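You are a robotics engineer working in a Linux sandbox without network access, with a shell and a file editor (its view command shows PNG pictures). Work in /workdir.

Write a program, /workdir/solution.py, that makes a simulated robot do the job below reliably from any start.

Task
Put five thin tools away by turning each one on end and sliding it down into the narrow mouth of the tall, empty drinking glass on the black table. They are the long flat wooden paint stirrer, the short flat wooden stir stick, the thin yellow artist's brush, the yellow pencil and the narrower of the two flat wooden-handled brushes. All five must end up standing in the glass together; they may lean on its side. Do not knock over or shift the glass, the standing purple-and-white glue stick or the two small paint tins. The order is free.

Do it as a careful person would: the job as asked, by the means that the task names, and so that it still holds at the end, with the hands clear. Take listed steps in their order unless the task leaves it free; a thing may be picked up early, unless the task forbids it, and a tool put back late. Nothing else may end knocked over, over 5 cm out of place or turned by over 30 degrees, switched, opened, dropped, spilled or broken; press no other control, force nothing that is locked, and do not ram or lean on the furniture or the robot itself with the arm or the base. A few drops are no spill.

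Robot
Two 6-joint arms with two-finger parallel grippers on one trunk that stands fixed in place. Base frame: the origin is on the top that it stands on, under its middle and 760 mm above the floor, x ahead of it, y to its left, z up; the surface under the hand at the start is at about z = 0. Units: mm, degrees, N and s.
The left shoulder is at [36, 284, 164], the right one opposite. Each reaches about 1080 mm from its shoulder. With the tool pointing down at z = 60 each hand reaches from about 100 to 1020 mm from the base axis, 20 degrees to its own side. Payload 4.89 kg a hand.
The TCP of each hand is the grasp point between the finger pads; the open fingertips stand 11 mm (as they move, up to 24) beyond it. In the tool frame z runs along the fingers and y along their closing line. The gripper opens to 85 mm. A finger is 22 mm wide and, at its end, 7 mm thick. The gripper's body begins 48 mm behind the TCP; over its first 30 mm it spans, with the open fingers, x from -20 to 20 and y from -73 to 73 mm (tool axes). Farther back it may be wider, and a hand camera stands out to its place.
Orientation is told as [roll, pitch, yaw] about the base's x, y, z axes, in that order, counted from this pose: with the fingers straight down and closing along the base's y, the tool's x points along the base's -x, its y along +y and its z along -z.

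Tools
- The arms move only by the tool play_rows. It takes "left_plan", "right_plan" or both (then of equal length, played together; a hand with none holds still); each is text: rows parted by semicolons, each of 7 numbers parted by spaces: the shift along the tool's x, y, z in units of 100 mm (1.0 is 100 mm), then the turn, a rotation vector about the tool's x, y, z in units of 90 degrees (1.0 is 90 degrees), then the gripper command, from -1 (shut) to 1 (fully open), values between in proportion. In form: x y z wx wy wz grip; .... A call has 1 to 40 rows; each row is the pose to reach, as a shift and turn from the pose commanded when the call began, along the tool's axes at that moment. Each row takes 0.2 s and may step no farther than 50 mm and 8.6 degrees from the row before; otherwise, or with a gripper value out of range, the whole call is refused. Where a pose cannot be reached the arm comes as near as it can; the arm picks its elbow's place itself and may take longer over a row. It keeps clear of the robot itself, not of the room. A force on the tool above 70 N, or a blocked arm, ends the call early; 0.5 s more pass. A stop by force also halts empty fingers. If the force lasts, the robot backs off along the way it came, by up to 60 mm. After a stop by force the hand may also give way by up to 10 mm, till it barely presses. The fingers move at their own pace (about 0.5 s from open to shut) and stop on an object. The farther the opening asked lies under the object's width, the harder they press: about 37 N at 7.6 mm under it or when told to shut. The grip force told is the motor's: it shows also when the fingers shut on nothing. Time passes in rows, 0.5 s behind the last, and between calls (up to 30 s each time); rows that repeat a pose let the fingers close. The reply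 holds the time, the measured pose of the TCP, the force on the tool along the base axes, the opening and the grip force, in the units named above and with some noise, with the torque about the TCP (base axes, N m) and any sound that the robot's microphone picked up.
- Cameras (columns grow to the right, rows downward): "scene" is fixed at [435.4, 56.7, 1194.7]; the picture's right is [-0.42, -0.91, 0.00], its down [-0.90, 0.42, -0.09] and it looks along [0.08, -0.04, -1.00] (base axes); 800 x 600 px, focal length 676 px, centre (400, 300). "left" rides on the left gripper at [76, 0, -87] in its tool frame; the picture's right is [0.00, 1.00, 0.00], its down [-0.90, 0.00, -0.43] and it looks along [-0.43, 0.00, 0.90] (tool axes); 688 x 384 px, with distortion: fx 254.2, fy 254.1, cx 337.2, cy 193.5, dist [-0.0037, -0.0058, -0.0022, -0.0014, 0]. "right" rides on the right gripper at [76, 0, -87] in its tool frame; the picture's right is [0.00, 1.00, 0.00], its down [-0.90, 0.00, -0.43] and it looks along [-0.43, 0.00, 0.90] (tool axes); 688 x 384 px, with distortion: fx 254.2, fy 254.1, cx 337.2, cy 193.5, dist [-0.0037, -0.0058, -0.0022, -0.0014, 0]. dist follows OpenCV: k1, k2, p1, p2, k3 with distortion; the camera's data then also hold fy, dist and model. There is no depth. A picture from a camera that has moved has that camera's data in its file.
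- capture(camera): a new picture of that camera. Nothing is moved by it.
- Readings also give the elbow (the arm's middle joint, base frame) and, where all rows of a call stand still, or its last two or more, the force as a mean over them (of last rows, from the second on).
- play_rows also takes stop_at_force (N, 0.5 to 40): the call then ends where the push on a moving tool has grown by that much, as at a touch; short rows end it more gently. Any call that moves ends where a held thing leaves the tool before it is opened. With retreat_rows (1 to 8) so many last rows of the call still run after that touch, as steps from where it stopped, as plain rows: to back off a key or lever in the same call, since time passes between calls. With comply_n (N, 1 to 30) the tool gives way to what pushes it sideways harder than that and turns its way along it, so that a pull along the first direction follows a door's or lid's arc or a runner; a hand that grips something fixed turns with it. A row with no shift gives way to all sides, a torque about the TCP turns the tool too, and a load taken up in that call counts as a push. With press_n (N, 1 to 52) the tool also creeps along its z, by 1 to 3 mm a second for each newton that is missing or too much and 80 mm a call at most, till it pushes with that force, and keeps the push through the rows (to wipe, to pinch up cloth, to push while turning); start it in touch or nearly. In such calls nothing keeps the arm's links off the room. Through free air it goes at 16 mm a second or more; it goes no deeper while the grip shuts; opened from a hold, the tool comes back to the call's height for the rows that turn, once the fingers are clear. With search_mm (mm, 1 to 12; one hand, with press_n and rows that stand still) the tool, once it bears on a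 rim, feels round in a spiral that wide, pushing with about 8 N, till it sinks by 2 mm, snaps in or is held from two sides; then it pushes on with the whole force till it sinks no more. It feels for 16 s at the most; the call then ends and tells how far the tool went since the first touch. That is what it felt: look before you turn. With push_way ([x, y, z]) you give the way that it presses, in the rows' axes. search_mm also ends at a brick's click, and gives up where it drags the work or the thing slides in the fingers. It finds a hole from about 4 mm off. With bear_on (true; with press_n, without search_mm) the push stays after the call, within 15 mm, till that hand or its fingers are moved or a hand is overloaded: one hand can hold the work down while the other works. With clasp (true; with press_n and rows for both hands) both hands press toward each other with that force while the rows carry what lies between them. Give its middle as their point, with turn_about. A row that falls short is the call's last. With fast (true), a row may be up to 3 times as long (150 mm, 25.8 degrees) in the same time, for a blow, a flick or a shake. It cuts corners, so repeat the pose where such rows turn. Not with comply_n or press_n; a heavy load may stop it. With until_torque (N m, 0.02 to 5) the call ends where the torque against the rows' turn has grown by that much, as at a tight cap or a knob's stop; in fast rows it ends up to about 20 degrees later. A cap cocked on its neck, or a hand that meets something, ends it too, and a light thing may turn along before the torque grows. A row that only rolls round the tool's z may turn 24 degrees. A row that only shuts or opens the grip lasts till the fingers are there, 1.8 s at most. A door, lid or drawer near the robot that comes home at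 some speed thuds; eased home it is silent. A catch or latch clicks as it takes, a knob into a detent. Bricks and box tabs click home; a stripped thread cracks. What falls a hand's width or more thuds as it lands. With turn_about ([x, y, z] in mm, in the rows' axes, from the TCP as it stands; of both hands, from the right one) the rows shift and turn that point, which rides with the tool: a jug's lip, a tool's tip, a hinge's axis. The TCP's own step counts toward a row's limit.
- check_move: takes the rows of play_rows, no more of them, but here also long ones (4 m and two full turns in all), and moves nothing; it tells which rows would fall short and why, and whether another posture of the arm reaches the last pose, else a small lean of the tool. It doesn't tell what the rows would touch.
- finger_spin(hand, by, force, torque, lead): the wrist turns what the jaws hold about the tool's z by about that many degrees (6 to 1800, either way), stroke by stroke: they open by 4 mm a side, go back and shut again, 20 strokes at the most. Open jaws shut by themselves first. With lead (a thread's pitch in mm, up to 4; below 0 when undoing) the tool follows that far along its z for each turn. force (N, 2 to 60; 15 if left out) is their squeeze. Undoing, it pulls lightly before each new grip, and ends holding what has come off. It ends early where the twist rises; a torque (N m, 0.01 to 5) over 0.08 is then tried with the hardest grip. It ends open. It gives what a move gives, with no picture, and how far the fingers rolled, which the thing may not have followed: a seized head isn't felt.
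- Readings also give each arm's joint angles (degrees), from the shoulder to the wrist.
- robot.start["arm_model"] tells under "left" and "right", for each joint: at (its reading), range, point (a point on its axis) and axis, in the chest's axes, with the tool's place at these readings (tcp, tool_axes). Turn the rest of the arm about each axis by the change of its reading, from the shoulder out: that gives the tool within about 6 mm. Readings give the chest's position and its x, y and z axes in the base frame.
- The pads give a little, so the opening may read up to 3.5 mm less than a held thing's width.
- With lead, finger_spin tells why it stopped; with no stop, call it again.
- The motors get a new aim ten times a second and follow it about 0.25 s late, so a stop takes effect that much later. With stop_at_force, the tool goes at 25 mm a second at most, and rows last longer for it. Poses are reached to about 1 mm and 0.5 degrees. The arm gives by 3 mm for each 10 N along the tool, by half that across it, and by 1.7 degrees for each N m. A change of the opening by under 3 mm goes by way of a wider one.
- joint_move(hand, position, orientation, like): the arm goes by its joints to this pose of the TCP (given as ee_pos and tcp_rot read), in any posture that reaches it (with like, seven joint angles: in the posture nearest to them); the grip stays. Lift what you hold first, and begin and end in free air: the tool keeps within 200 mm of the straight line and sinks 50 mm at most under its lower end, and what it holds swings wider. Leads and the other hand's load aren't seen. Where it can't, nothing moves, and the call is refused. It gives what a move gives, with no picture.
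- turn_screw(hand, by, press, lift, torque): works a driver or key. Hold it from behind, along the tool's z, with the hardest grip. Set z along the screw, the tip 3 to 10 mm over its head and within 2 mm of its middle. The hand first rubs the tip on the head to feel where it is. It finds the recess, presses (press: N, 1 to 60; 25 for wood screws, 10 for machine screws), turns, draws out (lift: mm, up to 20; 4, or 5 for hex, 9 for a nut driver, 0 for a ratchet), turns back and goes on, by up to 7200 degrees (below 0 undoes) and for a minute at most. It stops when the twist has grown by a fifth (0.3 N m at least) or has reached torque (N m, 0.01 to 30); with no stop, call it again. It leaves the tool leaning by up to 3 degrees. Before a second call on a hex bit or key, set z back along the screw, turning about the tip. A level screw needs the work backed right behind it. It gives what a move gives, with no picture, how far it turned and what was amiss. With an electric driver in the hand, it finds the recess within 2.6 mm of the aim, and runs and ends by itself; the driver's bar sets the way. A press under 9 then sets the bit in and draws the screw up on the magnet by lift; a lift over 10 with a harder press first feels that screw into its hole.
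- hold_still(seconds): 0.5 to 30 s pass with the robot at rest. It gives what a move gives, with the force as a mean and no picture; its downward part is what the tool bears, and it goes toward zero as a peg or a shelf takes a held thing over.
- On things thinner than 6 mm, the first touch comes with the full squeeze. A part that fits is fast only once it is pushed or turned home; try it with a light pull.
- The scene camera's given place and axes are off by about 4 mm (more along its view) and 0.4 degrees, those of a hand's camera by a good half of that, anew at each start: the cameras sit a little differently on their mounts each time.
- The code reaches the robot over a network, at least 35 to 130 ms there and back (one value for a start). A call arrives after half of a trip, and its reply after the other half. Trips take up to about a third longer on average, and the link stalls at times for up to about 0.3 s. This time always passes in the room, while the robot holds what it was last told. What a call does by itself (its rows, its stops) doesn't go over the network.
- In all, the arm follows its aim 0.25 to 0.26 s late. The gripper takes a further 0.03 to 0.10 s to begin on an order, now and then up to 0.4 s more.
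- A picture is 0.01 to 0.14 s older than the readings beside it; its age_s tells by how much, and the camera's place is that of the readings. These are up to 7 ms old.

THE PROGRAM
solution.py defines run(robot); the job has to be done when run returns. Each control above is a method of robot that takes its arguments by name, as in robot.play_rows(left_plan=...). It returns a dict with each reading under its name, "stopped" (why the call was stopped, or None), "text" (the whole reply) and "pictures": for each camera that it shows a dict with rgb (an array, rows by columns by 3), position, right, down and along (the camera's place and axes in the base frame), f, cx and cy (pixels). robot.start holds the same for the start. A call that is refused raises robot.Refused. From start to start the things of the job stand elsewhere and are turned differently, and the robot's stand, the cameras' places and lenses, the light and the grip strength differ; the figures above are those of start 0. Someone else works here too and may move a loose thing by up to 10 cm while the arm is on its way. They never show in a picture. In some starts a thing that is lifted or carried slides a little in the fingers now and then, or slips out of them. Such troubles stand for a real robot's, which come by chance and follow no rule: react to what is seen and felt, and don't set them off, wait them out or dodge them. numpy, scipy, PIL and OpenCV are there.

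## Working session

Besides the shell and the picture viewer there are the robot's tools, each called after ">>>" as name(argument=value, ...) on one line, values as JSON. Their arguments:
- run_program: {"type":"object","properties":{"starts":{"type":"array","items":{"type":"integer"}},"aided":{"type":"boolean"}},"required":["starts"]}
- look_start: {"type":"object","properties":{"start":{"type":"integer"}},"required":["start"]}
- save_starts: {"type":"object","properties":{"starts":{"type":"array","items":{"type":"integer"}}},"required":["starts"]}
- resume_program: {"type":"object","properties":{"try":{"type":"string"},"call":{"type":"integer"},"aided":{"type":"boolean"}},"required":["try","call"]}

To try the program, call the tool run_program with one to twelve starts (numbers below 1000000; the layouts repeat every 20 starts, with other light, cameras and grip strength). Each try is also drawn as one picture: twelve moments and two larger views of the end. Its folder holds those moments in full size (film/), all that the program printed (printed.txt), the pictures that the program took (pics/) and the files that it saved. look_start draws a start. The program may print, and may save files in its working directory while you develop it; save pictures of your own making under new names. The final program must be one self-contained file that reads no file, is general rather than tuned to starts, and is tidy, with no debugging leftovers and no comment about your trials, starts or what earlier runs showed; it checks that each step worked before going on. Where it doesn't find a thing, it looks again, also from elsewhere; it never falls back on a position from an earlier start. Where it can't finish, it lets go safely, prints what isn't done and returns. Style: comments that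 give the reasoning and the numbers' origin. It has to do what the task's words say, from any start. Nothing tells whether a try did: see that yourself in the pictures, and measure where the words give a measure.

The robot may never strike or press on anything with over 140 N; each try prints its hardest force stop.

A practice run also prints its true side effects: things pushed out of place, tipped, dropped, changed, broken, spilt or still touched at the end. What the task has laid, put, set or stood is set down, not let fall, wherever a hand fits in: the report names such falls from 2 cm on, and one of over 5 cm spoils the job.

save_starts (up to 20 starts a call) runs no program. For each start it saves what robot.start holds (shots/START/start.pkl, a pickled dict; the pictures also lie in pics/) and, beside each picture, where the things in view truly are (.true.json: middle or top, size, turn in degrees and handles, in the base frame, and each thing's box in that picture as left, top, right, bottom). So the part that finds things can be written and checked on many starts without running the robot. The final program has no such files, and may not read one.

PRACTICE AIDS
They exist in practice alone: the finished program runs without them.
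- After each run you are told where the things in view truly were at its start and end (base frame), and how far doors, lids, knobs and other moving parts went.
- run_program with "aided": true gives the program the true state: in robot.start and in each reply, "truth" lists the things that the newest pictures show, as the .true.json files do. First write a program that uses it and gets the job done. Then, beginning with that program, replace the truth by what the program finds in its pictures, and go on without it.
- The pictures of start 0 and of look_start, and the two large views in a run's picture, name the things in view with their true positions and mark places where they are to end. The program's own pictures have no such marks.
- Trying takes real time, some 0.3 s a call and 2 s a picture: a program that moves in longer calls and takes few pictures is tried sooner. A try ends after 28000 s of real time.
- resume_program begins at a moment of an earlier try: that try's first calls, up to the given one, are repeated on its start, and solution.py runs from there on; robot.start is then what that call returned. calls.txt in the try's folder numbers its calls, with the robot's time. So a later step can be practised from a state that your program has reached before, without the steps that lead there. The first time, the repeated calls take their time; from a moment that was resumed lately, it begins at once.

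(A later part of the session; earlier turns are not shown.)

```bash
cd /workdir && wc -l src/*.py && cat lg.sh && ./lg.sh 007_start15 | head -150
```

```text
   61 src/a_geom.py
  160 src/b_view.py
  425 src/c_find.py
  174 src/d_arm.py
  318 src/e_plan.py
  394 src/f_job.py
 1532 total
#!/bin/bash
# lg.sh run : short log
awk '!($1+0<70 && /TRUE/)' /workdir/runs/$1/log.txt | grep -v "   \. \|enamel\|^ \[\|calibrated\|round {" | sed 's/np.float64//g; s/\(\.[0-9][0-9]\)[0-9]*/\1/g' | cut -c1-200
  80.0 glass [582.01  55.77] 0.44
  80.0 spot stir stick 0.69 False mid [830.   -0.3  73.4] yaw -90.2 tilt 0.3  || true [830.0, 0.0, 73.0] -90.0 0
  80.0 spot narrow brush 0.44 False mid [ 381.8 -238.1   47.3] yaw -5.7 tilt 26.4  || true [382.0, -238.0, 46.0] -6.0 26
  80.0 wide 0.44 mid [ 385.3 -282.7   47. ] yaw -10.0 tilt 23.6 [-0.04  0.9   0.44]
  80.0 spot artist's brush 0.57 False mid [ 375.1 -214.    42.9] yaw 0.8 tilt 28.1  || true [375.0, -214.0, 42.0] 0.0 26
  80.0 spot pencil 0.63 False mid [785.9 231.9   4.9] yaw -173.0 tilt -1.8  || true [785.0, 232.0, 4.0] -173.0 0
  80.0 spot paint stirrer 0.64 False mid [499.9 180.1  74.4] yaw 90.1 tilt 0.0  || true [500.0, 180.0, 74.0] -90.0 0
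  80.0 ===== stir stick
 117.9 close stir stick 0.7 roll 0 mid [830.4   0.1  73. ] yaw -89.9 tilt 0.2  || true [830.0, 0.0, 73.0] -90.0 0
 117.9 grasp True False 62 154.0 10 6 roll 0 cover 9.1 drop 4.4 ((24.44), (52.14))
 122.2 last look 0.38 0.37 [-0.38 -0.27  0.    0.09 -0.27  0.  ]
 122.2 final lie mid [830.4   0.1  73.2] yaw 90.0 tilt -0.5  || true [830.0, 0.0, 73.0] -90.0 0
 162.8 down False [ 0.31 -0.59 -0.62] [ 0.2  0.7 -0.3]
 164.3 shut 18.1 18.0 [-0.3 -0.7  0.7]
 165.6       TRUE wooden stir stick [832.0, 0.0, 121.0] -90.0 2 [118.0, 124.0]
 165.6 lifted 0.64 (0.69, 'mid [831.9  -0.1 122.8] yaw 89.8 tilt 1.0  || true [832.0, 0.0, 121.0] -90.0 2')
 165.6 way in 0.0 ab [[13.   -0.  ]
 174.7       TRUE wooden stir stick [653.0, -43.0, 60.0] -116.0 49 [2.0, 118.0]
 174.7 SETBACK the left arm was stopped on its way
 177.6       TRUE wooden stir stick [637.0, 11.0, 1.0] -145.0 0 [0.0, 2.0]
 186.9 glass after [581.07  55.6 ] 0.45
 186.9 newcomer stir stick 0.1 False mid [599.   48.4  87.9] yaw 53.2 tilt 74.9  || true [637.0, 11.0, 1.0] -145.0 0
 186.9 ===== stir stick
 210.2 spot stir stick 0.67 False mid [637.3  11.5   0.9] yaw -144.9 tilt -0.7  || true [637.0, 11.0, 1.0] -145.0 0
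 221.5 close stir stick 0.7 roll 0 mid [637.1  11.7  -0.2] yaw -145.2 tilt -0.2  || true [637.0, 11.0, 1.0] -145.0 0
 221.5 grasp False True 90 28 0.5 6 roll 0 cover 22.0 drop 133.0 ((45.15), (6.71))
 228.3 last look 0.44 0.41 [ 0.71  0.99 -0.    1.21  0.27 -0.  ]
 228.3 final lie mid [637.4  11.8   0.1] yaw -145.0 tilt 0.2  || true [637.0, 11.0, 1.0] -145.0 0
 236.9 down True [ 1.26  0.43 -0.8 ] [ 0.8 -0.4  0. ]
 239.8 shut 0.0 18.0 [0.5 0.1 3.8]
 243.3 SETBACK the fingers did not close on it
 244.9 ===== stir stick
 251.9 close stir stick 0.71 roll 0 mid [638.2  10.5   0.4] yaw -145.3 tilt -0.4  || true [637.0, 11.0, 1.0] -145.0 0
 251.9 grasp False True 90 28 0.5 6 roll 0 cover 22.0 drop 133.0 ((46.04), (7.57))
 259.3 last look 0.43 0.41 [0.03 0.68 0.   0.44 0.08 0.  ]
 259.3 final lie mid [638.2  10.6   0.6] yaw -145.1 tilt 0.2  || true [637.0, 11.0, 1.0] -145.0 0
 268.6 down True [ 0.2  -1.23 -0.7 ] [0.6 0.3 0.1]
 271.3 shut 0.0 18.0 [ 0.3 -0.1  2.9]
 274.3 SETBACK the fingers did not close on it
 276.0 ===== narrow brush
 289.1       TRUE gold paint bottle [611.0, -272.0, 107.0] -98.0 0 [61.0, 153.0]
 289.1 close narrow brush 0.45 roll 9 mid [ 381.7 -238.6   46.6] yaw -5.6 tilt 25.4  || true [382.0, -238.0, 46.0] -6.0 26
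 289.1 close wide brush 0.42 roll 26 mid [ 384.8 -282.6   46.8] yaw -9.7 tilt 24.0
 289.1 close artist's brush 0.56 roll 1 mid [ 375.  -214.1   42.2] yaw 0.4 tilt 27.7  || true [375.0, -214.0, 42.0] 0.0 26
 289.1 grasp False True 90 98 3.5 2 roll 0 cover 22.0 drop 63.0 ((1.77), (29.62))
 302.2 last look 0.39 0.38 [ 0.09  0.32  0.03 -0.01 -0.6   0.03]
 302.2 final lie mid [ 381.9 -238.8   46.3] yaw -5.7 tilt 25.0  || true [382.0, -238.0, 46.0] -6.0 26
 312.1       TRUE yellow artist brush [375.0, -211.0, 42.0] -2.0 26 [-1.0, 86.0]
 312.1 down False [ 0.57  1.53 -1.13] [-0.3 -0.7 -0.4]
 313.6 shut 17.9 16.32 [ 0.8 -0.3  0.2]
 315.0       TRUE narrow chip brush [370.0, -236.0, 95.0] -6.0 27 [47.0, 142.0]
 315.0 lifted 0.17 (0.31, 'mid [ 369.7 -236.1   96.8] yaw -5.5 tilt 24.8  || true [370.0, -236.0, 95.0] -6.0 27')
 315.0 lay down mid [346. -66.   3.] yaw 74.3 tilt 0.0  || true [370.0, -236.0, 95.0] -6.0 27
 323.8       TRUE narrow chip brush [348.0, -69.0, 51.0] 75.0 4 [43.0, 58.0]
 326.4       TRUE narrow chip brush [344.0, -65.0, 13.0] 75.0 4 [6.0, 21.0]
 328.3       TRUE narrow chip brush [345.0, -65.0, 7.0] 75.0 4 [-1.0, 14.0]
 328.3 laid True [-0.74  0.82  3.2 ] [0.  0.3 0.5]
 331.0       TRUE narrow chip brush [343.0, -65.0, 5.0] 74.0 1 [0.0, 10.0]
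 338.6 close narrow brush 0.41 roll -2 mid [344.2 -63.9   4.7] yaw 74.3 tilt -0.2  || true [343.0, -65.0, 5.0] 74.0 1
 338.6 grasp True True 76 162 2.5 6 roll 0 cover 19.3 drop 0.0 ((112.23), (23.79))
 343.4 last look 0.37 0.36 [-0.58 -0.2  -0.    1.02 -0.66 -0.  ]
 343.4 final lie mid [344.1 -64.3   4.8] yaw 74.2 tilt -0.3  || true [343.0, -65.0, 5.0] 74.0 1
 350.8 down True [-0.12  0.21 -1.05] [-0.2 -0.4  0.5]
 353.6 shut 31.9 31.0 [-0.2  0.3  3.2]
 355.0       TRUE narrow chip brush [344.0, -63.0, 53.0] 74.0 1 [47.0, 58.0]
 355.0 lifted 0.36 (0.44, 'mid [344.7 -63.1  57.2] yaw 74.4 tilt -2.9  || true [344.0, -63.0, 53.0] 74.0 1')
 355.0 way in 0.0 ab [[ 4.    0.  ]
 363.8       TRUE narrow chip brush [601.0, 44.0, 271.0] -32.0 89 [174.0, 368.0]
 369.4 in hand 0.37 [0.36, 0.38] [-1.75 -0.78 -7.16 -1.35 -0.01  5.3 ] mid [600.5  44.1 271.1] yaw -12.3 tilt 89.5  || true [601.0, 44.0, 271.0] -32.0 89
 369.4 way in 0.0 ab [[ 4.    0.  ]
 372.8       TRUE narrow chip brush [603.0, 43.0, 257.0] -30.0 86 [160.0, 354.0]
 375.0       TRUE narrow chip brush [602.0, 45.0, 257.0] -34.0 86 [160.0, 355.0]
 381.3       TRUE narrow chip brush [592.0, 50.0, 120.0] -31.0 86 [23.0, 217.0]
 384.4       TRUE narrow chip brush [592.0, 49.0, 111.0] -31.0 86 [14.0, 208.0]
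 384.4 inserted True [-0.24 -1.18  0.8 ] [0.8 0.5 0.9] mid [591.5  49.3 111.5] yaw -27.9 tilt 85.8  || true [592.0, 49.0, 111.0] -31.0 86
 386.1       TRUE narrow chip brush [594.0, 48.0, 111.0] -30.0 84 [14.0, 208.0]
 395.5 glass after [581.07  55.8 ] 0.50
 395.5 newcomer narrow brush 0.43 False mid [594.4  48.1 112. ] yaw -35.7 tilt 83.9  || true [594.0, 48.0, 111.0] -30.0 84
 395.5 ===== artist's brush
 412.7 close artist's brush 0.56 roll 2 mid [ 375.1 -210.9   41.9] yaw -1.4 tilt 27.5  || true [375.0, -211.0, 42.0] -2.0 26
 412.7 grasp True True 76 166 3.5 6 roll 0 cover 14.9 drop 0.0 ((4.11), (18.78))
 417.1 last look 0.55 0.51 [0.68 0.58 0.34 0.66 0.12 0.34]
 417.1 final lie mid [ 375.3 -210.7   42.3] yaw -1.5 tilt 27.4  || true [375.0, -211.0, 42.0] -2.0 26
 426.5       TRUE wide chip brush [384.0, -283.0, 42.0] -10.0 28 [-6.0, 90.0]
 426.5 down False [-1.72  0.75  0.01] [-0.1 -0.3 -0.6]
 428.0 shut 9.1 7.97 [-0.5  0.6  0.1]
 429.5       TRUE yellow artist brush [364.0, -208.0, 89.0] -1.0 26 [46.0, 132.0]
 429.5 lifted 0.31 (0.62, 'mid [ 365.9 -208.5   90.1] yaw -1.2 tilt 23.0  || true [364.0, -208.0, 89.0] -1.0 26')
 429.5 way in 0.0 ab [[ -4.   -13.  ]
 435.8       TRUE yellow artist brush [570.0, 24.0, 321.0] -69.0 87 [231.0, 411.0]
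 440.9 in hand 0.56 [0.59, 0.53] [-0.5  -0.18  2.61 -0.45 -2.59 -0.76] mid [569.2  23.3 321.5] yaw -81.2 tilt 85.0  || true [570.0, 24.0, 321.0] -69.0 87
 440.9 way in 0.0 ab [[ -4.   -13.  ]
 443.4       TRUE yellow artist brush [573.0, 27.0, 309.0] -73.0 88 [219.0, 399.0]
 452.0       TRUE yellow artist brush [574.0, 40.0, 114.0] -81.0 88 [24.0, 204.0]
 455.2       TRUE yellow artist brush [573.0, 41.0, 104.0] -74.0 88 [14.0, 194.0]
 455.2 inserted True [-0.07 -0.11  0.16] [ 1.  -0.2  0.8] mid [572.4  40.1 103.9] yaw -86.6 tilt 86.0  || true [573.0, 41.0, 104.0] -74.0 88
 456.7       TRUE yellow artist brush [579.0, 37.0, 103.0] -50.0 83 [14.0, 193.0]
 468.0 glass after [580.66  55.64] 0.56
 468.0 newcomer artist's brush 0.54 False mid [578.8  36.8 103.1] yaw -49.8 tilt 83.0  || true [579.0, 37.0, 103.0] -50.0 83
 468.0 standing narrow brush 0.36 0.35 False mid [594.9  45.7 112.4] yaw -20.3 tilt 85.3  || true [594.0, 48.0, 111.0] -30.0 84
 468.0 ===== pencil
 482.7 close pencil 0.61 roll 0 mid [786.9 231.6   3.2] yaw -173.0 tilt -1.5  || true [785.0, 232.0, 4.0] -173.0 0
 482.7 grasp True False 76 164.0 3.4 6 roll 0 cover 14.5 drop 0.0 ((140.21), (22.46))
 486.6 last look 0.7 0.69 [ 0.13 -0.57  0.    0.07 -0.12  0.  ]
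 486.6 final lie mid [786.8 231.4   3.1] yaw 7.0 tilt 1.5  || true [785.0, 232.0, 4.0] -173.0 0
 496.6 down True [ 0.47  0.51 -0.35] [-1.  -0.6 -0.6]
 499.3 shut 7.4 7.76 [-0.7 -0.1  0.3]
 500.6       TRUE pencil [785.0, 230.0, 54.0] -173.0 0 [50.0, 58.0]
 500.6 lifted 0.65 (0.7, 'mid [784.9 229.4  58.4] yaw 6.9 tilt -0.8  || true [785.0, 230.0, 54.0] -173.0 0')
 500.6 way in 0.0 ab [[-4.   14.  ]
 506.0       TRUE pencil [841.0, 136.0, 4.0] 177.0 0 [0.0, 8.0]
 506.0 SETBACK the left arm was stopped on its way
 506.0 ===== pencil
 520.2 spot pencil 0.62 False mid [840.7 135.9   6.1] yaw 176.9 tilt -2.1  || true [841.0, 136.0, 4.0] 177.0 0
 535.0 close pencil 0.61 roll 0 mid [842.5 136.6   5.1] yaw 176.7 tilt 0.1  || true [841.0, 136.0, 4.0] 177.0 0
 535.0 grasp False False 90 94.0 3.4 6 roll 0 cover 22.0 drop 67.0 ((74.23), (26.5))
 544.6 last look 0.57 0.48 [ 3.03 -2.11  0.    3.08 -1.33  0.  ]
 544.6 final lie mid [842.3 136.3   4.6] yaw -3.3 tilt 1.0  || true [841.0, 136.0, 4.0] 177.0 0
 555.0 down True [ 0.67  0.21 -0.3 ] [0.1 0.3 0.1]
 557.7 shut 7.7 7.8 [-0.4 -0.7  1.1]
 559.1       TRUE pencil [840.0, 137.0, 56.0] 177.0 2 [52.0, 61.0]
 559.1 lifted 0.37 (0.6, 'mid [840.1 136.5  66.5] yaw -3.0 tilt -4.5  || true [840.0, 137.0, 56.0] 177.0 2')
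 559.1 lay down mid [760.  150.    3.9] yaw -3.0 tilt -0.0  || true [840.0, 137.0, 56.0] 177.0 2
 561.8       TRUE pencil [758.0, 150.0, 45.0] 177.0 1 [41.0, 49.0]
 563.8       TRUE pencil [760.0, 150.0, 17.0] 177.0 1 [13.0, 21.0]
 566.8       TRUE pencil [759.0, 149.0, 4.0] 177.0 1 [0.0, 8.0]
 566.8 laid True [ 0.31 -0.92 -0.2 ] [-0.5 -0.5  0.2]
 577.2 close pencil 0.59 roll 0 mid [761.2 148.6   3. ] yaw 177.2 tilt -1.5  || true [759.0, 149.0, 4.0] 177.0 1
 577.2 grasp True False 76 164.0 3.4 6 roll 0 cover 14.5 drop 0.0 ((82.29), (22.46))
 580.9 last look 0.68 0.68 [-0.08  0.08 -0.   -0.1  -0.33 -0.  ]
 580.9 final lie mid [761.  148.7   3. ] yaw -2.8 tilt 1.5  || true [759.0, 149.0, 4.0] 177.0 1
 588.1 down True [ 0.36 -0.39 -0.55] [0.1 0.1 0.2]
 590.9 shut 7.8 7.76 [0.1 0.2 0.5]
 592.2       TRUE pencil [757.0, 150.0, 53.0] 177.0 1 [49.0, 58.0]
 592.2 lifted 0.61 (0.65, 'mid [760.  148.9  51.2] yaw -2.9 tilt -0.2  || true [757.0, 150.0, 53.0] 177.0 1')
 592.2 way in 0.0 ab [[-4.   14.  ]
 598.8       TRUE pencil [606.0, 77.0, 319.0] -163.0 88 [233.0, 405.0]
 604.3 in hand 0.63 [0.61, 0.61] [-0.03 -0.01  0.48 -0.03 -0.36 -0.5 ] mid [605.4  76.6 321.4] yaw 18.1 tilt 86.3  || true [606.0, 77.0, 319.0] -163.0 88
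 604.3 way in 0.0 ab [[-4.   14.  ]
 606.7       TRUE pencil [602.0, 79.0, 302.0] -155.0 88 [216.0, 388.0]
 607.9       TRUE pencil [603.0, 79.0, 304.0] -151.0 88 [218.0, 390.0]
 618.8       TRUE pencil [590.0, 71.0, 107.0] -153.0 88 [21.0, 193.0]
 621.5       TRUE pencil [592.0, 72.0, 100.0] -154.0 88 [14.0, 186.0]
 621.5 inserted True [ 1.67 -1.24  1.96] [-0.5 -0.8  0.7] mid [592.1  71.2 101.8] yaw 27.2 tilt 86.3  || true [592.0, 72.0, 100.0] -154.0 88
 623.0       TRUE pencil [598.0, 67.0, 100.0] 167.0 83 [14.0, 186.0]
 633.4 glass after [580.83  55.64] 0.51
 633.4 newcomer pencil 0.53 False mid [597.   67.5  98.7] yaw -14.5 tilt 82.3  || true [598.0, 67.0, 100.0] 167.0 83
 633.4 standing narrow brush 0.32 0.31 False mid [594.6  47.5 112. ] yaw -29.0 tilt 84.8  || true [594.0, 48.0, 111.0] -30.0 84
 633.4 standing artist's brush 0.5 0.49 False mid [579.1  36.4 101.8] yaw -51.2 tilt 82.4  || true [579.0, 37.0, 103.0] -50.0 83
 633.4 ===== paint stirrer
```

```bash
cd /workdir && cat src/f_job.py
```

```text
# ---------------------------------------------------------------- the job

# Where each camera looks over the table from, as (eye, yaw, lift). Together they see all that the
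# left arm reaches from several sides, and the fingers stay above everything on the table.
SURVEY = {"right": [((250, -200, 380), 0, 0), ((420, -330, 400), 90, 0), ((680, -250, 400), 70, 10),
                    ((400, -50, 380), -80, -10), ((330, -130, 330), 10, -25)],
          "left": [((400, 330, 400), 0, 0), ((650, 330, 400), 10, 0), ((800, 330, 380), -90, 0),
                   ((720, 80, 380), -10, 10), ((620, 160, 400), -90, -10), ((560, 0, 400), 70, 0),
                   ((420, 80, 400), 0, 0), ((300, -80, 380), -30, -10)]}
PARKED = {"left": np.array([330.0, 470.0, 400.0]), "right": np.array([330.0, -470.0, 400.0])}

# A tool's true lie scores 0.35 to 0.7, and what merely resembles it up to 0.27. Where it is
# expected anyway and only a part of it may show, less will do.
FOUND, CONFIRMED = 0.32, 0.22


class Job:
    """The left hand takes the tools. The right one lends its camera, to see from the side how a
    tool sits in the fingers and how it stands in the glass."""

    def __init__(self, robot):
        self.robot = robot
        self.hand, self.watcher = Arm(robot, "left"), Arm(robot, "right")
        self.room = Room([self.hand, self.watcher])
        self.rng = np.random.default_rng(0)
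        self.views, self.clutter, self.surveys = [], None, 0
        self.lost = {}      # by a tool's name: round which point to look for it anew

    # ------------------------------------------------------------ moving and looking

    def travel(self, arm, goal):
        arm.swing(plan_route(self.room, arm, goal), goal)

    def park(self, arm):
        if np.linalg.norm(arm.pose[0] - PARKED[arm.side]) > 20:
            self.travel(arm, (PARKED[arm.side], HAND_DOWN))

    def look_at(self, arm, target, away, yaw, lift=0.0, roll=0.0):
        if not arm.held:
            arm.asked = 85.0
        self.travel(arm, looking_pose(self.room, arm, target, away, yaw, lift, roll))
        return arm.look()

    def survey(self):
        """Looks the whole table over, from other places each time, and finds all there is on it."""
        room, views = self.room, []
        aside = heading(120.0 * self.surveys) * 50 * (self.surveys > 0)
        self.surveys += 1
        for arm, other in ((self.watcher, self.hand), (self.hand, self.watcher)):
            self.park(other)
            arm.asked = 85.0
            for eye, yaw, lift in SURVEY[arm.side]:
                pose = arm.eye_pose(eye + aside, yaw, lift)
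                for rise in (0, 80):
                    if min(pose_gaps(arm, shifted(pose, rise * UP), 85, room.obstacles(arm))) > 25:
                        self.travel(arm, shifted(pose, rise * UP))
                        views.append(arm.look())
                        break
        self.views = views
        calibrate(views, [self.hand.mount, self.watcher.mount])
        LOG('calibrated', self.hand.mount.error, self.watcher.mount.error)  #D
        self.clutter = clutter_map(views)
        room.round = find_round_things(views)
        LOG('round', room.round)  #D
        if room.glass is None:
            self.find_glass(room.round["glass"])
        if room.glass is not None:
            votes = Votes(views)
            room.lying.clear()
            for tool in SLOTS:
                if tool.name not in room.inside:
                    self.spot(tool, views, votes)

    def spot(self, tool, views, votes):
        """Notes where a tool lies, if the views show it outside the glass where no other tool is."""
        room = self.room
        for score, lie in search_tool(views, votes, tool, self.rng):
            LOG('spot', tool.name, round(score, 2), room.is_taken(tool, lie), DESC(tool, lie))  #D
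            if score > FOUND and not room.is_taken(tool, lie) and not room.is_in_glass(tool, lie):
                room.lying[tool.name] = tool, rested(tool, lie)
                wide = wide_brush_beside(views, lie, self.rng) if tool is NARROW_BRUSH else None
                if wide:
                    room.lying[WIDE_BRUSH.name] = WIDE_BRUSH, wide
                return

    def search(self, tool, near):
        """For a tool that is not where it was: first round a point, then over the whole table.
        Tells whether it was found."""
        lying = self.room.lying
        lying.pop(tool.name, None)
        self.park(self.watcher)
        views = [self.look_at(self.hand, np.r_[near[:2], 20], 330, yaw, lift, roll)
                 for yaw, lift, roll in ((0, 12, 0), (0, -15, 25), (0, -15, -25), (-80, -5, 0))]
        self.spot(tool, views, Votes(views))
        if tool.name not in lying:
            self.survey()
        return tool.name in lying

    def find_glass(self, places):
        """Checks the places that may be the glass from close by. Its rim scores 0.34 to 0.52
        there, and anything else up to 0.22."""
        least = 0.25
        for xy in places[:4]:
            try:
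                views = [self.look_at(self.hand, np.r_[xy, GLASS_HEIGHT], 190, yaw, lift, roll)
                         for yaw, lift, roll in ((0, 5, 0), (0, -18, 25), (0, -18, -25))]
            except Setback:     # out of reach
                continue
            xy, score = fit_glass(views, xy, self.rng)
            LOG('glass', xy, score)  #D
            if score > least:
                best, least = xy, score
            if score > 0.33:
                break
        self.room.glass = best if least > 0.25 else None

    # ------------------------------------------------------------ taking a tool

    def examine(self, tool):
        """Two close views from either side of a tool. Tells them, once they show it where it was
        last seen, and brings its lie and those of its neighbours up to date."""
        room = self.room
        for _ in range(4):
            if tool.name in self.lost or tool.name not in room.lying:
                if not self.search(tool, self.lost.pop(tool.name, room.glass)):
                    raise Setback("it is nowhere to be seen")
            lie = room.lying[tool.name][1]
            # Facing as it will for the grasp spares the wrist a half turn.
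            grasp = plan_grasp(room, self.hand, tool, lie, for_glass=True)
            middle, yaw = lie.at(tool.length / 2), bearing((grasp.lie if grasp else lie).axis)
            views = [self.look_at(self.hand, middle, 120 + 0.55 * tool.length, yaw, -12, roll) for roll in (-27, 27)]
            neighbours = [other for other, its_lie in room.lying.values()
                          if other is not tool and ball_gap(other.balls(its_lie), tool.balls(lie)) < 30]
            if neighbours:      # a finger has only 2 or 3 mm to spare between them
                calibrate(self.views + views, [self.hand.mount, self.watcher.mount])
                LOG('calibrated', self.hand.mount.error, self.watcher.mount.error)  #D
            for each in [tool] + neighbours:
                expected = room.lying[each.name][1]
                seen, score = find_near(views, each, expected, self.rng)
                LOG('close', each.name, round(score, 2), 'roll', round(np.degrees(np.arcsin(seen.across[2]))), DESC(each, seen))  #D
                if score > 0.9 * FOUND and seen.off(expected, each.length) < 12:
                    room.lying[each.name] = each, rested(each, seen)
                elif each in SLOTS:
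                    self.lost[each.name] = expected.at(each.length / 2)
            # A neighbour that has gone may now be in the fingers' way.
            for other in neighbours:
                if other.name in self.lost:
                    self.search(other, self.lost.pop(other.name))
            if tool.name in room.lying and tool.name not in self.lost:
                return views
        raise Setback("it does not stay where it was seen")

    def choose_grasp(self, tool, lie):
        """A grasp, and whether it serves for the glass."""
        for for_glass in (True, False):
            grasp = plan_grasp(self.room, self.hand, tool, lie, for_glass)
            if grasp:
                return grasp, for_glass
        raise Setback("the fingers find no room to take it")

    def take(self, tool):
        """Picks a tool up. Tells whether it is held in a way that serves for the glass."""
        hand, room = self.hand, self.room
        self.park(self.watcher)
        for _ in range(3):
            views = self.examine(tool)
            grasp, for_glass = self.choose_grasp(tool, room.lying[tool.name][1])
            LOG('grasp', for_glass, grasp.tool is tool, grasp.slant, grasp.station, round(grasp.depth, 1), grasp.play, 'roll', round(np.degrees(np.arcsin(grasp.lie.across[2]))), 'cover', round(grasp.cover, 1), 'drop', round(grasp.drop, 1), pose_gaps(hand, grasp.pose, grasp.opening, room.obstacles(hand, but=tool.name)))  #D
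            hand.asked = grasp.opening
            self.travel(hand, grasp.above(40))
            hand.line(grasp.above(22))
            # A last look, since things get moved while the arm is on its way.
            view = hand.look()
            lie, score = fit_lie([view], grasp.tool, grasp.lie, [4, 1.5, 0, 1.5, 0, 0], self.rng)
            ends = [0, tool.length]  #D
            LOG('last look', round(score, 2), round(lie_score([view], grasp.tool, grasp.lie), 2), (lie.at(ends) - grasp.lie.at(ends)).ravel())  #D
            if score > CONFIRMED and lie.off(grasp.lie, tool.length) < 5:
                break
            hand.line(grasp.above(60))
        else:
            raise Setback("it does not stay where it was seen")
        lie = fit_lie(views + [view], grasp.tool, grasp.lie, [1.5, 0.7, 1.5, 0.7, 1.5, 0], self.rng)[0]
        LOG('final lie', DESC(grasp.tool, lie))  #D
        grasp = grasp.at(rested(grasp.tool, lie))

        hand.line(grasp.above(grasp.depth + 8))
        hand.settle(grasp.above(grasp.depth + 8))
        # Where the tool lies on the table, the fingertips find the table by touch.
        touched = hand.feel(grasp.above(-2.5 * grasp.on_table), force=2.5, step=1.0)
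        early = (hand.pose[0] - grasp.pose[0]) @ grasp.lie.normal
        LOG('down', touched, (hand.pose[0] - grasp.pose[0]) @ np.column_stack([grasp.lie.axis, grasp.lie.across, grasp.lie.normal]), hand.force)  #D
        if early > 2.5:
            hand.line(grasp.above(40))
            raise Setback("the fingers met something on the way down")
        if touched:
            hand.line(shifted(hand.pose, 0.5 * grasp.lie.normal))
        hand.grip(0)
        LOG('shut', hand.opening, grasp.width, hand.force)  #D
        if abs(hand.opening - grasp.width) > 3.5:
            hand.grip(grasp.opening)
            hand.line(grasp.above(40))
            raise Setback("the fingers did not close on it")
        in_hand = grasp.lie.into(hand.pose)
        # Closing has brought it midway between the fingers.
        axis = in_hand.axis * [1, 0, 1]
        hand.held = grasp.tool, Lie(in_hand.foot * [1, 0, 1], axis, np.array([0, np.sign(in_hand.across[1]), 0]))
        del room.lying[tool.name]
        lifted = shifted(hand.pose, 25 * grasp.lie.normal)
        hand.line(lifted, shifted(lifted, 25 * UP))
        self.check_hold()
        view = hand.look()  #D
        LOG('lifted', round(lie_score([view], hand.held[0], hand.held[1].out_of(hand.pose)), 2), *[(round(s, 2), DESC(hand.held[0], l)) for l, s in [find_in_fingers([view], *hand.held, hand.pose, self.rng)]])  #D
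        return for_glass

    def check_hold(self):
        """Empty fingers shut to 0; the thinnest tool is 2 mm thick."""
        if self.hand.held and self.hand.opening < 1:
            raise Setback("it slipped out of the fingers")

    def lay_down(self):
        """Lays the held tool flat on a free place."""
        hand = self.hand
        tool, in_hand = hand.held
        self.park(self.watcher)
        lie = plan_lay_down(self.room, hand, self.clutter)
        LOG('lay down', DESC(tool, lie))  #D
        pose = carrying_pose(in_hand, lie)
        self.travel(hand, shifted(pose, 45 * UP))
        self.check_hold()
        touched = hand.feel(shifted(pose, 12 * UP), force=2.5, step=5) \
            or hand.feel(shifted(pose, -3 * UP), force=2.5, step=1.5)
        if touched and hand.pose[0][2] > pose[0][2] + 10:
            # One end has come down first. A firmer push swings it flat between the pads.
            hand.feel(shifted(pose, 3 * UP), force=8, step=1.5)
        self.check_hold()
        LOG('laid', touched, hand.pose[0] - pose[0], hand.force)  #D
        if touched:
            hand.line(shifted(hand.pose, 1.0 * UP))
        self.let_go(12)
        self.room.lying[tool.name] = (tool, lie) if tool in SLOTS else (tool.upended, lie.upended(tool.length))
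        hand.line(shifted(hand.pose, 50 * UP))

    def let_go(self, wider):
        self.hand.held = None
        self.hand.grip(self.hand.opening + wider)

    # ------------------------------------------------------------ the glass

    def watch(self):
        """The right camera's view of the glass and of what hangs over it, square to the hand."""
        return self.look_at(self.watcher, np.r_[self.room.glass, 130], 350, APPROACH + 90, 28)

    def measure_hold(self):
        """Finds how the tool sits in the fingers, where it may have slid or swung."""
        hand = self.hand
        views = [self.watch(), hand.look()]
        self.check_hold()
        tool, in_hand = hand.held
        lie, score = find_in_fingers(views, tool, in_hand, hand.pose, self.rng)
        LOG('in hand', round(score, 2), [round(lie_score([v], tool, lie), 2) for v in views], ((lie.at([0, tool.length]) - in_hand.out_of(hand.pose).at([0, tool.length])) @ np.column_stack([lie.axis, lie.across, lie.normal])).ravel(), DESC(tool, lie))  #D
        if score < CONFIRMED:
            raise Setback("it is not seen in the fingers")
        hand.held = tool, lie.into(hand.pose)

    def stand_in_glass(self, slot):
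        """Turns the held tool on end over the glass, slides it down to the floor and lets go."""
        hand, room = self.hand, self.room
        blocked = []
        # The foot comes in from above all that stands in the glass.
        rise = max([GLASS_HEIGHT] + [lie.at(tool.length)[2] for tool, lie in room.inside.values()]) - GLASS_FLOOR
        lie, drop = plan_way_in(room, hand, slot, blocked, self.rng)
        self.travel(hand, shifted(carrying_pose(hand.held[1], lie), (rise + 25) * lie.axis))
        for _ in range(4):
            self.measure_hold()
            tool, in_hand = hand.held
            lie, drop = plan_way_in(room, hand, slot, blocked, self.rng)
            pose = carrying_pose(in_hand, lie)
            entry = shifted(pose, (rise + 12) * lie.axis)
            hand.line(entry)
            hand.settle(entry)
            # Long rows for most of the way, short ones for a gentle touch of the floor.
            touched = hand.feel(shifted(pose, (drop + 10) * lie.axis), force=2.0, step=7) \
                or hand.feel(shifted(pose, (drop or -2) * lie.axis), force=2.0, step=1.2)
            self.check_hold()
            reached = in_hand.out_of(hand.pose)
            LOG('inserted', touched, reached.foot - lie.foot, hand.force, DESC(tool, reached))  #D
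            if reached.foot[2] < GLASS_FLOOR + MOST_DROP + 2:
                break
            blocked.append(lie)
            hand.line(shifted(hand.pose, (rise + 25 + GLASS_FLOOR - reached.foot[2]) * lie.axis))
        else:
            raise Setback("its way into the glass is blocked")
        self.let_go(7)
        room.inside[tool.name] = tool, Lie(np.r_[reached.foot[:2], GLASS_FLOOR], reached.axis, reached.across)
        hand.line(shifted(hand.pose, -55 * hand.pose[1][:, 2]))

    def look_into_glass(self, newcomer):
        """Finds how the tools stand in the glass. Tells whether the newcomer is seen among them."""
        room = self.room
        mouth = np.r_[room.glass, 110]
        views = [self.look_at(self.hand, mouth, 250, APPROACH, 22), self.watch(),
                 self.look_at(self.hand, mouth, 250, APPROACH, -5, -35)]
        LOG('glass after', *fit_glass(views[::2], room.glass, self.rng))  #D
        upright = Lie(np.r_[room.glass, GLASS_FLOOR], UP)
        guesses = [room.inside[newcomer.name]] if newcomer.name in room.inside \
            else [(newcomer, upright), (newcomer.upended, upright)]
        (seen, score), tool = max(((find_in_glass(views, tool, lie, room.glass, self.rng), tool)
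                                   for tool, lie in guesses), key=lambda fit: fit[0][1])
        LOG('newcomer', tool.name, round(score, 2), room.is_taken(tool, seen), DESC(tool, seen))  #D
        is_there = score > FOUND + 0.08 * room.is_taken(tool, seen)
        if is_there:
            room.inside[tool.name] = tool, seen
        for name, (tool, lie) in room.inside.items():
            if name != newcomer.name:
                # They hide each other, so one is taken to have moved only if that fits clearly better.
                seen, score = find_in_glass(views, tool, lie, room.glass, self.rng)
                LOG('standing', name, round(score, 2), round(lie_score(views, tool, lie), 2), room.is_taken(tool, seen), DESC(tool, seen))  #D
                if score > max(FOUND, lie_score(views, tool, lie) + 0.04) and not room.is_taken(tool, seen):
                    room.inside[name] = tool, seen
        return is_there

    # ------------------------------------------------------------ all of it

    def put_away(self, tool):
        room = self.room
        if not self.take(tool):
            self.lay_down()
            if not self.take(tool):
                raise Setback("it cannot be held by its end")
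        self.stand_in_glass(SLOTS[tool])
        if not self.look_into_glass(tool):
            # The others may hide it: it counts as inside if it is nowhere on the table.
            released = room.inside.pop(tool.name)
            if self.search(tool, room.glass):
                raise Setback("it did not stay in the glass")
            room.inside[tool.name] = released

    def recover(self):
        """After a setback: the hand comes free and empty."""
        hand = self.hand
        if hand.pose[0][2] < 260:
            hand.line(shifted(hand.pose, 60 * UP))
        if hand.held and hand.opening < 1:
            tool, hand.held = hand.held[0], None
            self.lost[tool.name] = hand.pose[0]
            if np.linalg.norm(hand.pose[0][:2] - self.room.glass) < 120:
                self.look_into_glass(tool)
        elif hand.held:
            self.lay_down()

    def do(self):
        room = self.room
        for _ in range(3):
            if room.glass is None:
                self.survey()
        if room.glass is None:
            raise Setback("the glass is nowhere to be seen")
        # Three tries for each tool, and three more at the end, when the others are out of its way.
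        troubled = False
        for tool in [tool for tool in SLOTS for _ in range(3)] * 2:
            try:
                if troubled:
                    self.recover()
                    troubled = False
                if tool.name not in room.inside:
                    LOG('=====', tool.name)  #D
                    self.put_away(tool)
            except (Setback, self.robot.Refused) as setback:
                print(f"{tool.name}: {setback}")
                LOG('SETBACK', setback)  #D
                troubled = True
        if troubled:
            self.recover()

    def withdraw(self):
        """Both hands end empty and away from the things."""
        hand = self.hand
        if hand.held:
            hand.feel(shifted(hand.pose, -hand.pose[0][2] * UP), force=4, step=4)
            self.let_go(20)
            hand.line(shifted(hand.pose, 80 * UP))
        for arm in (self.watcher, hand):
            self.park(arm)


def run(robot):
    job = Job(robot)
    for step in (job.do, job.withdraw):
        try:
            step()
        except (Setback, robot.Refused) as setback:
            print(f"stopped: {setback}")
    left = [tool.name for tool in SLOTS if tool.name not in job.room.inside]
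    print("not in the glass: " + ", ".join(left) if left else "all five tools stand in the glass")
```

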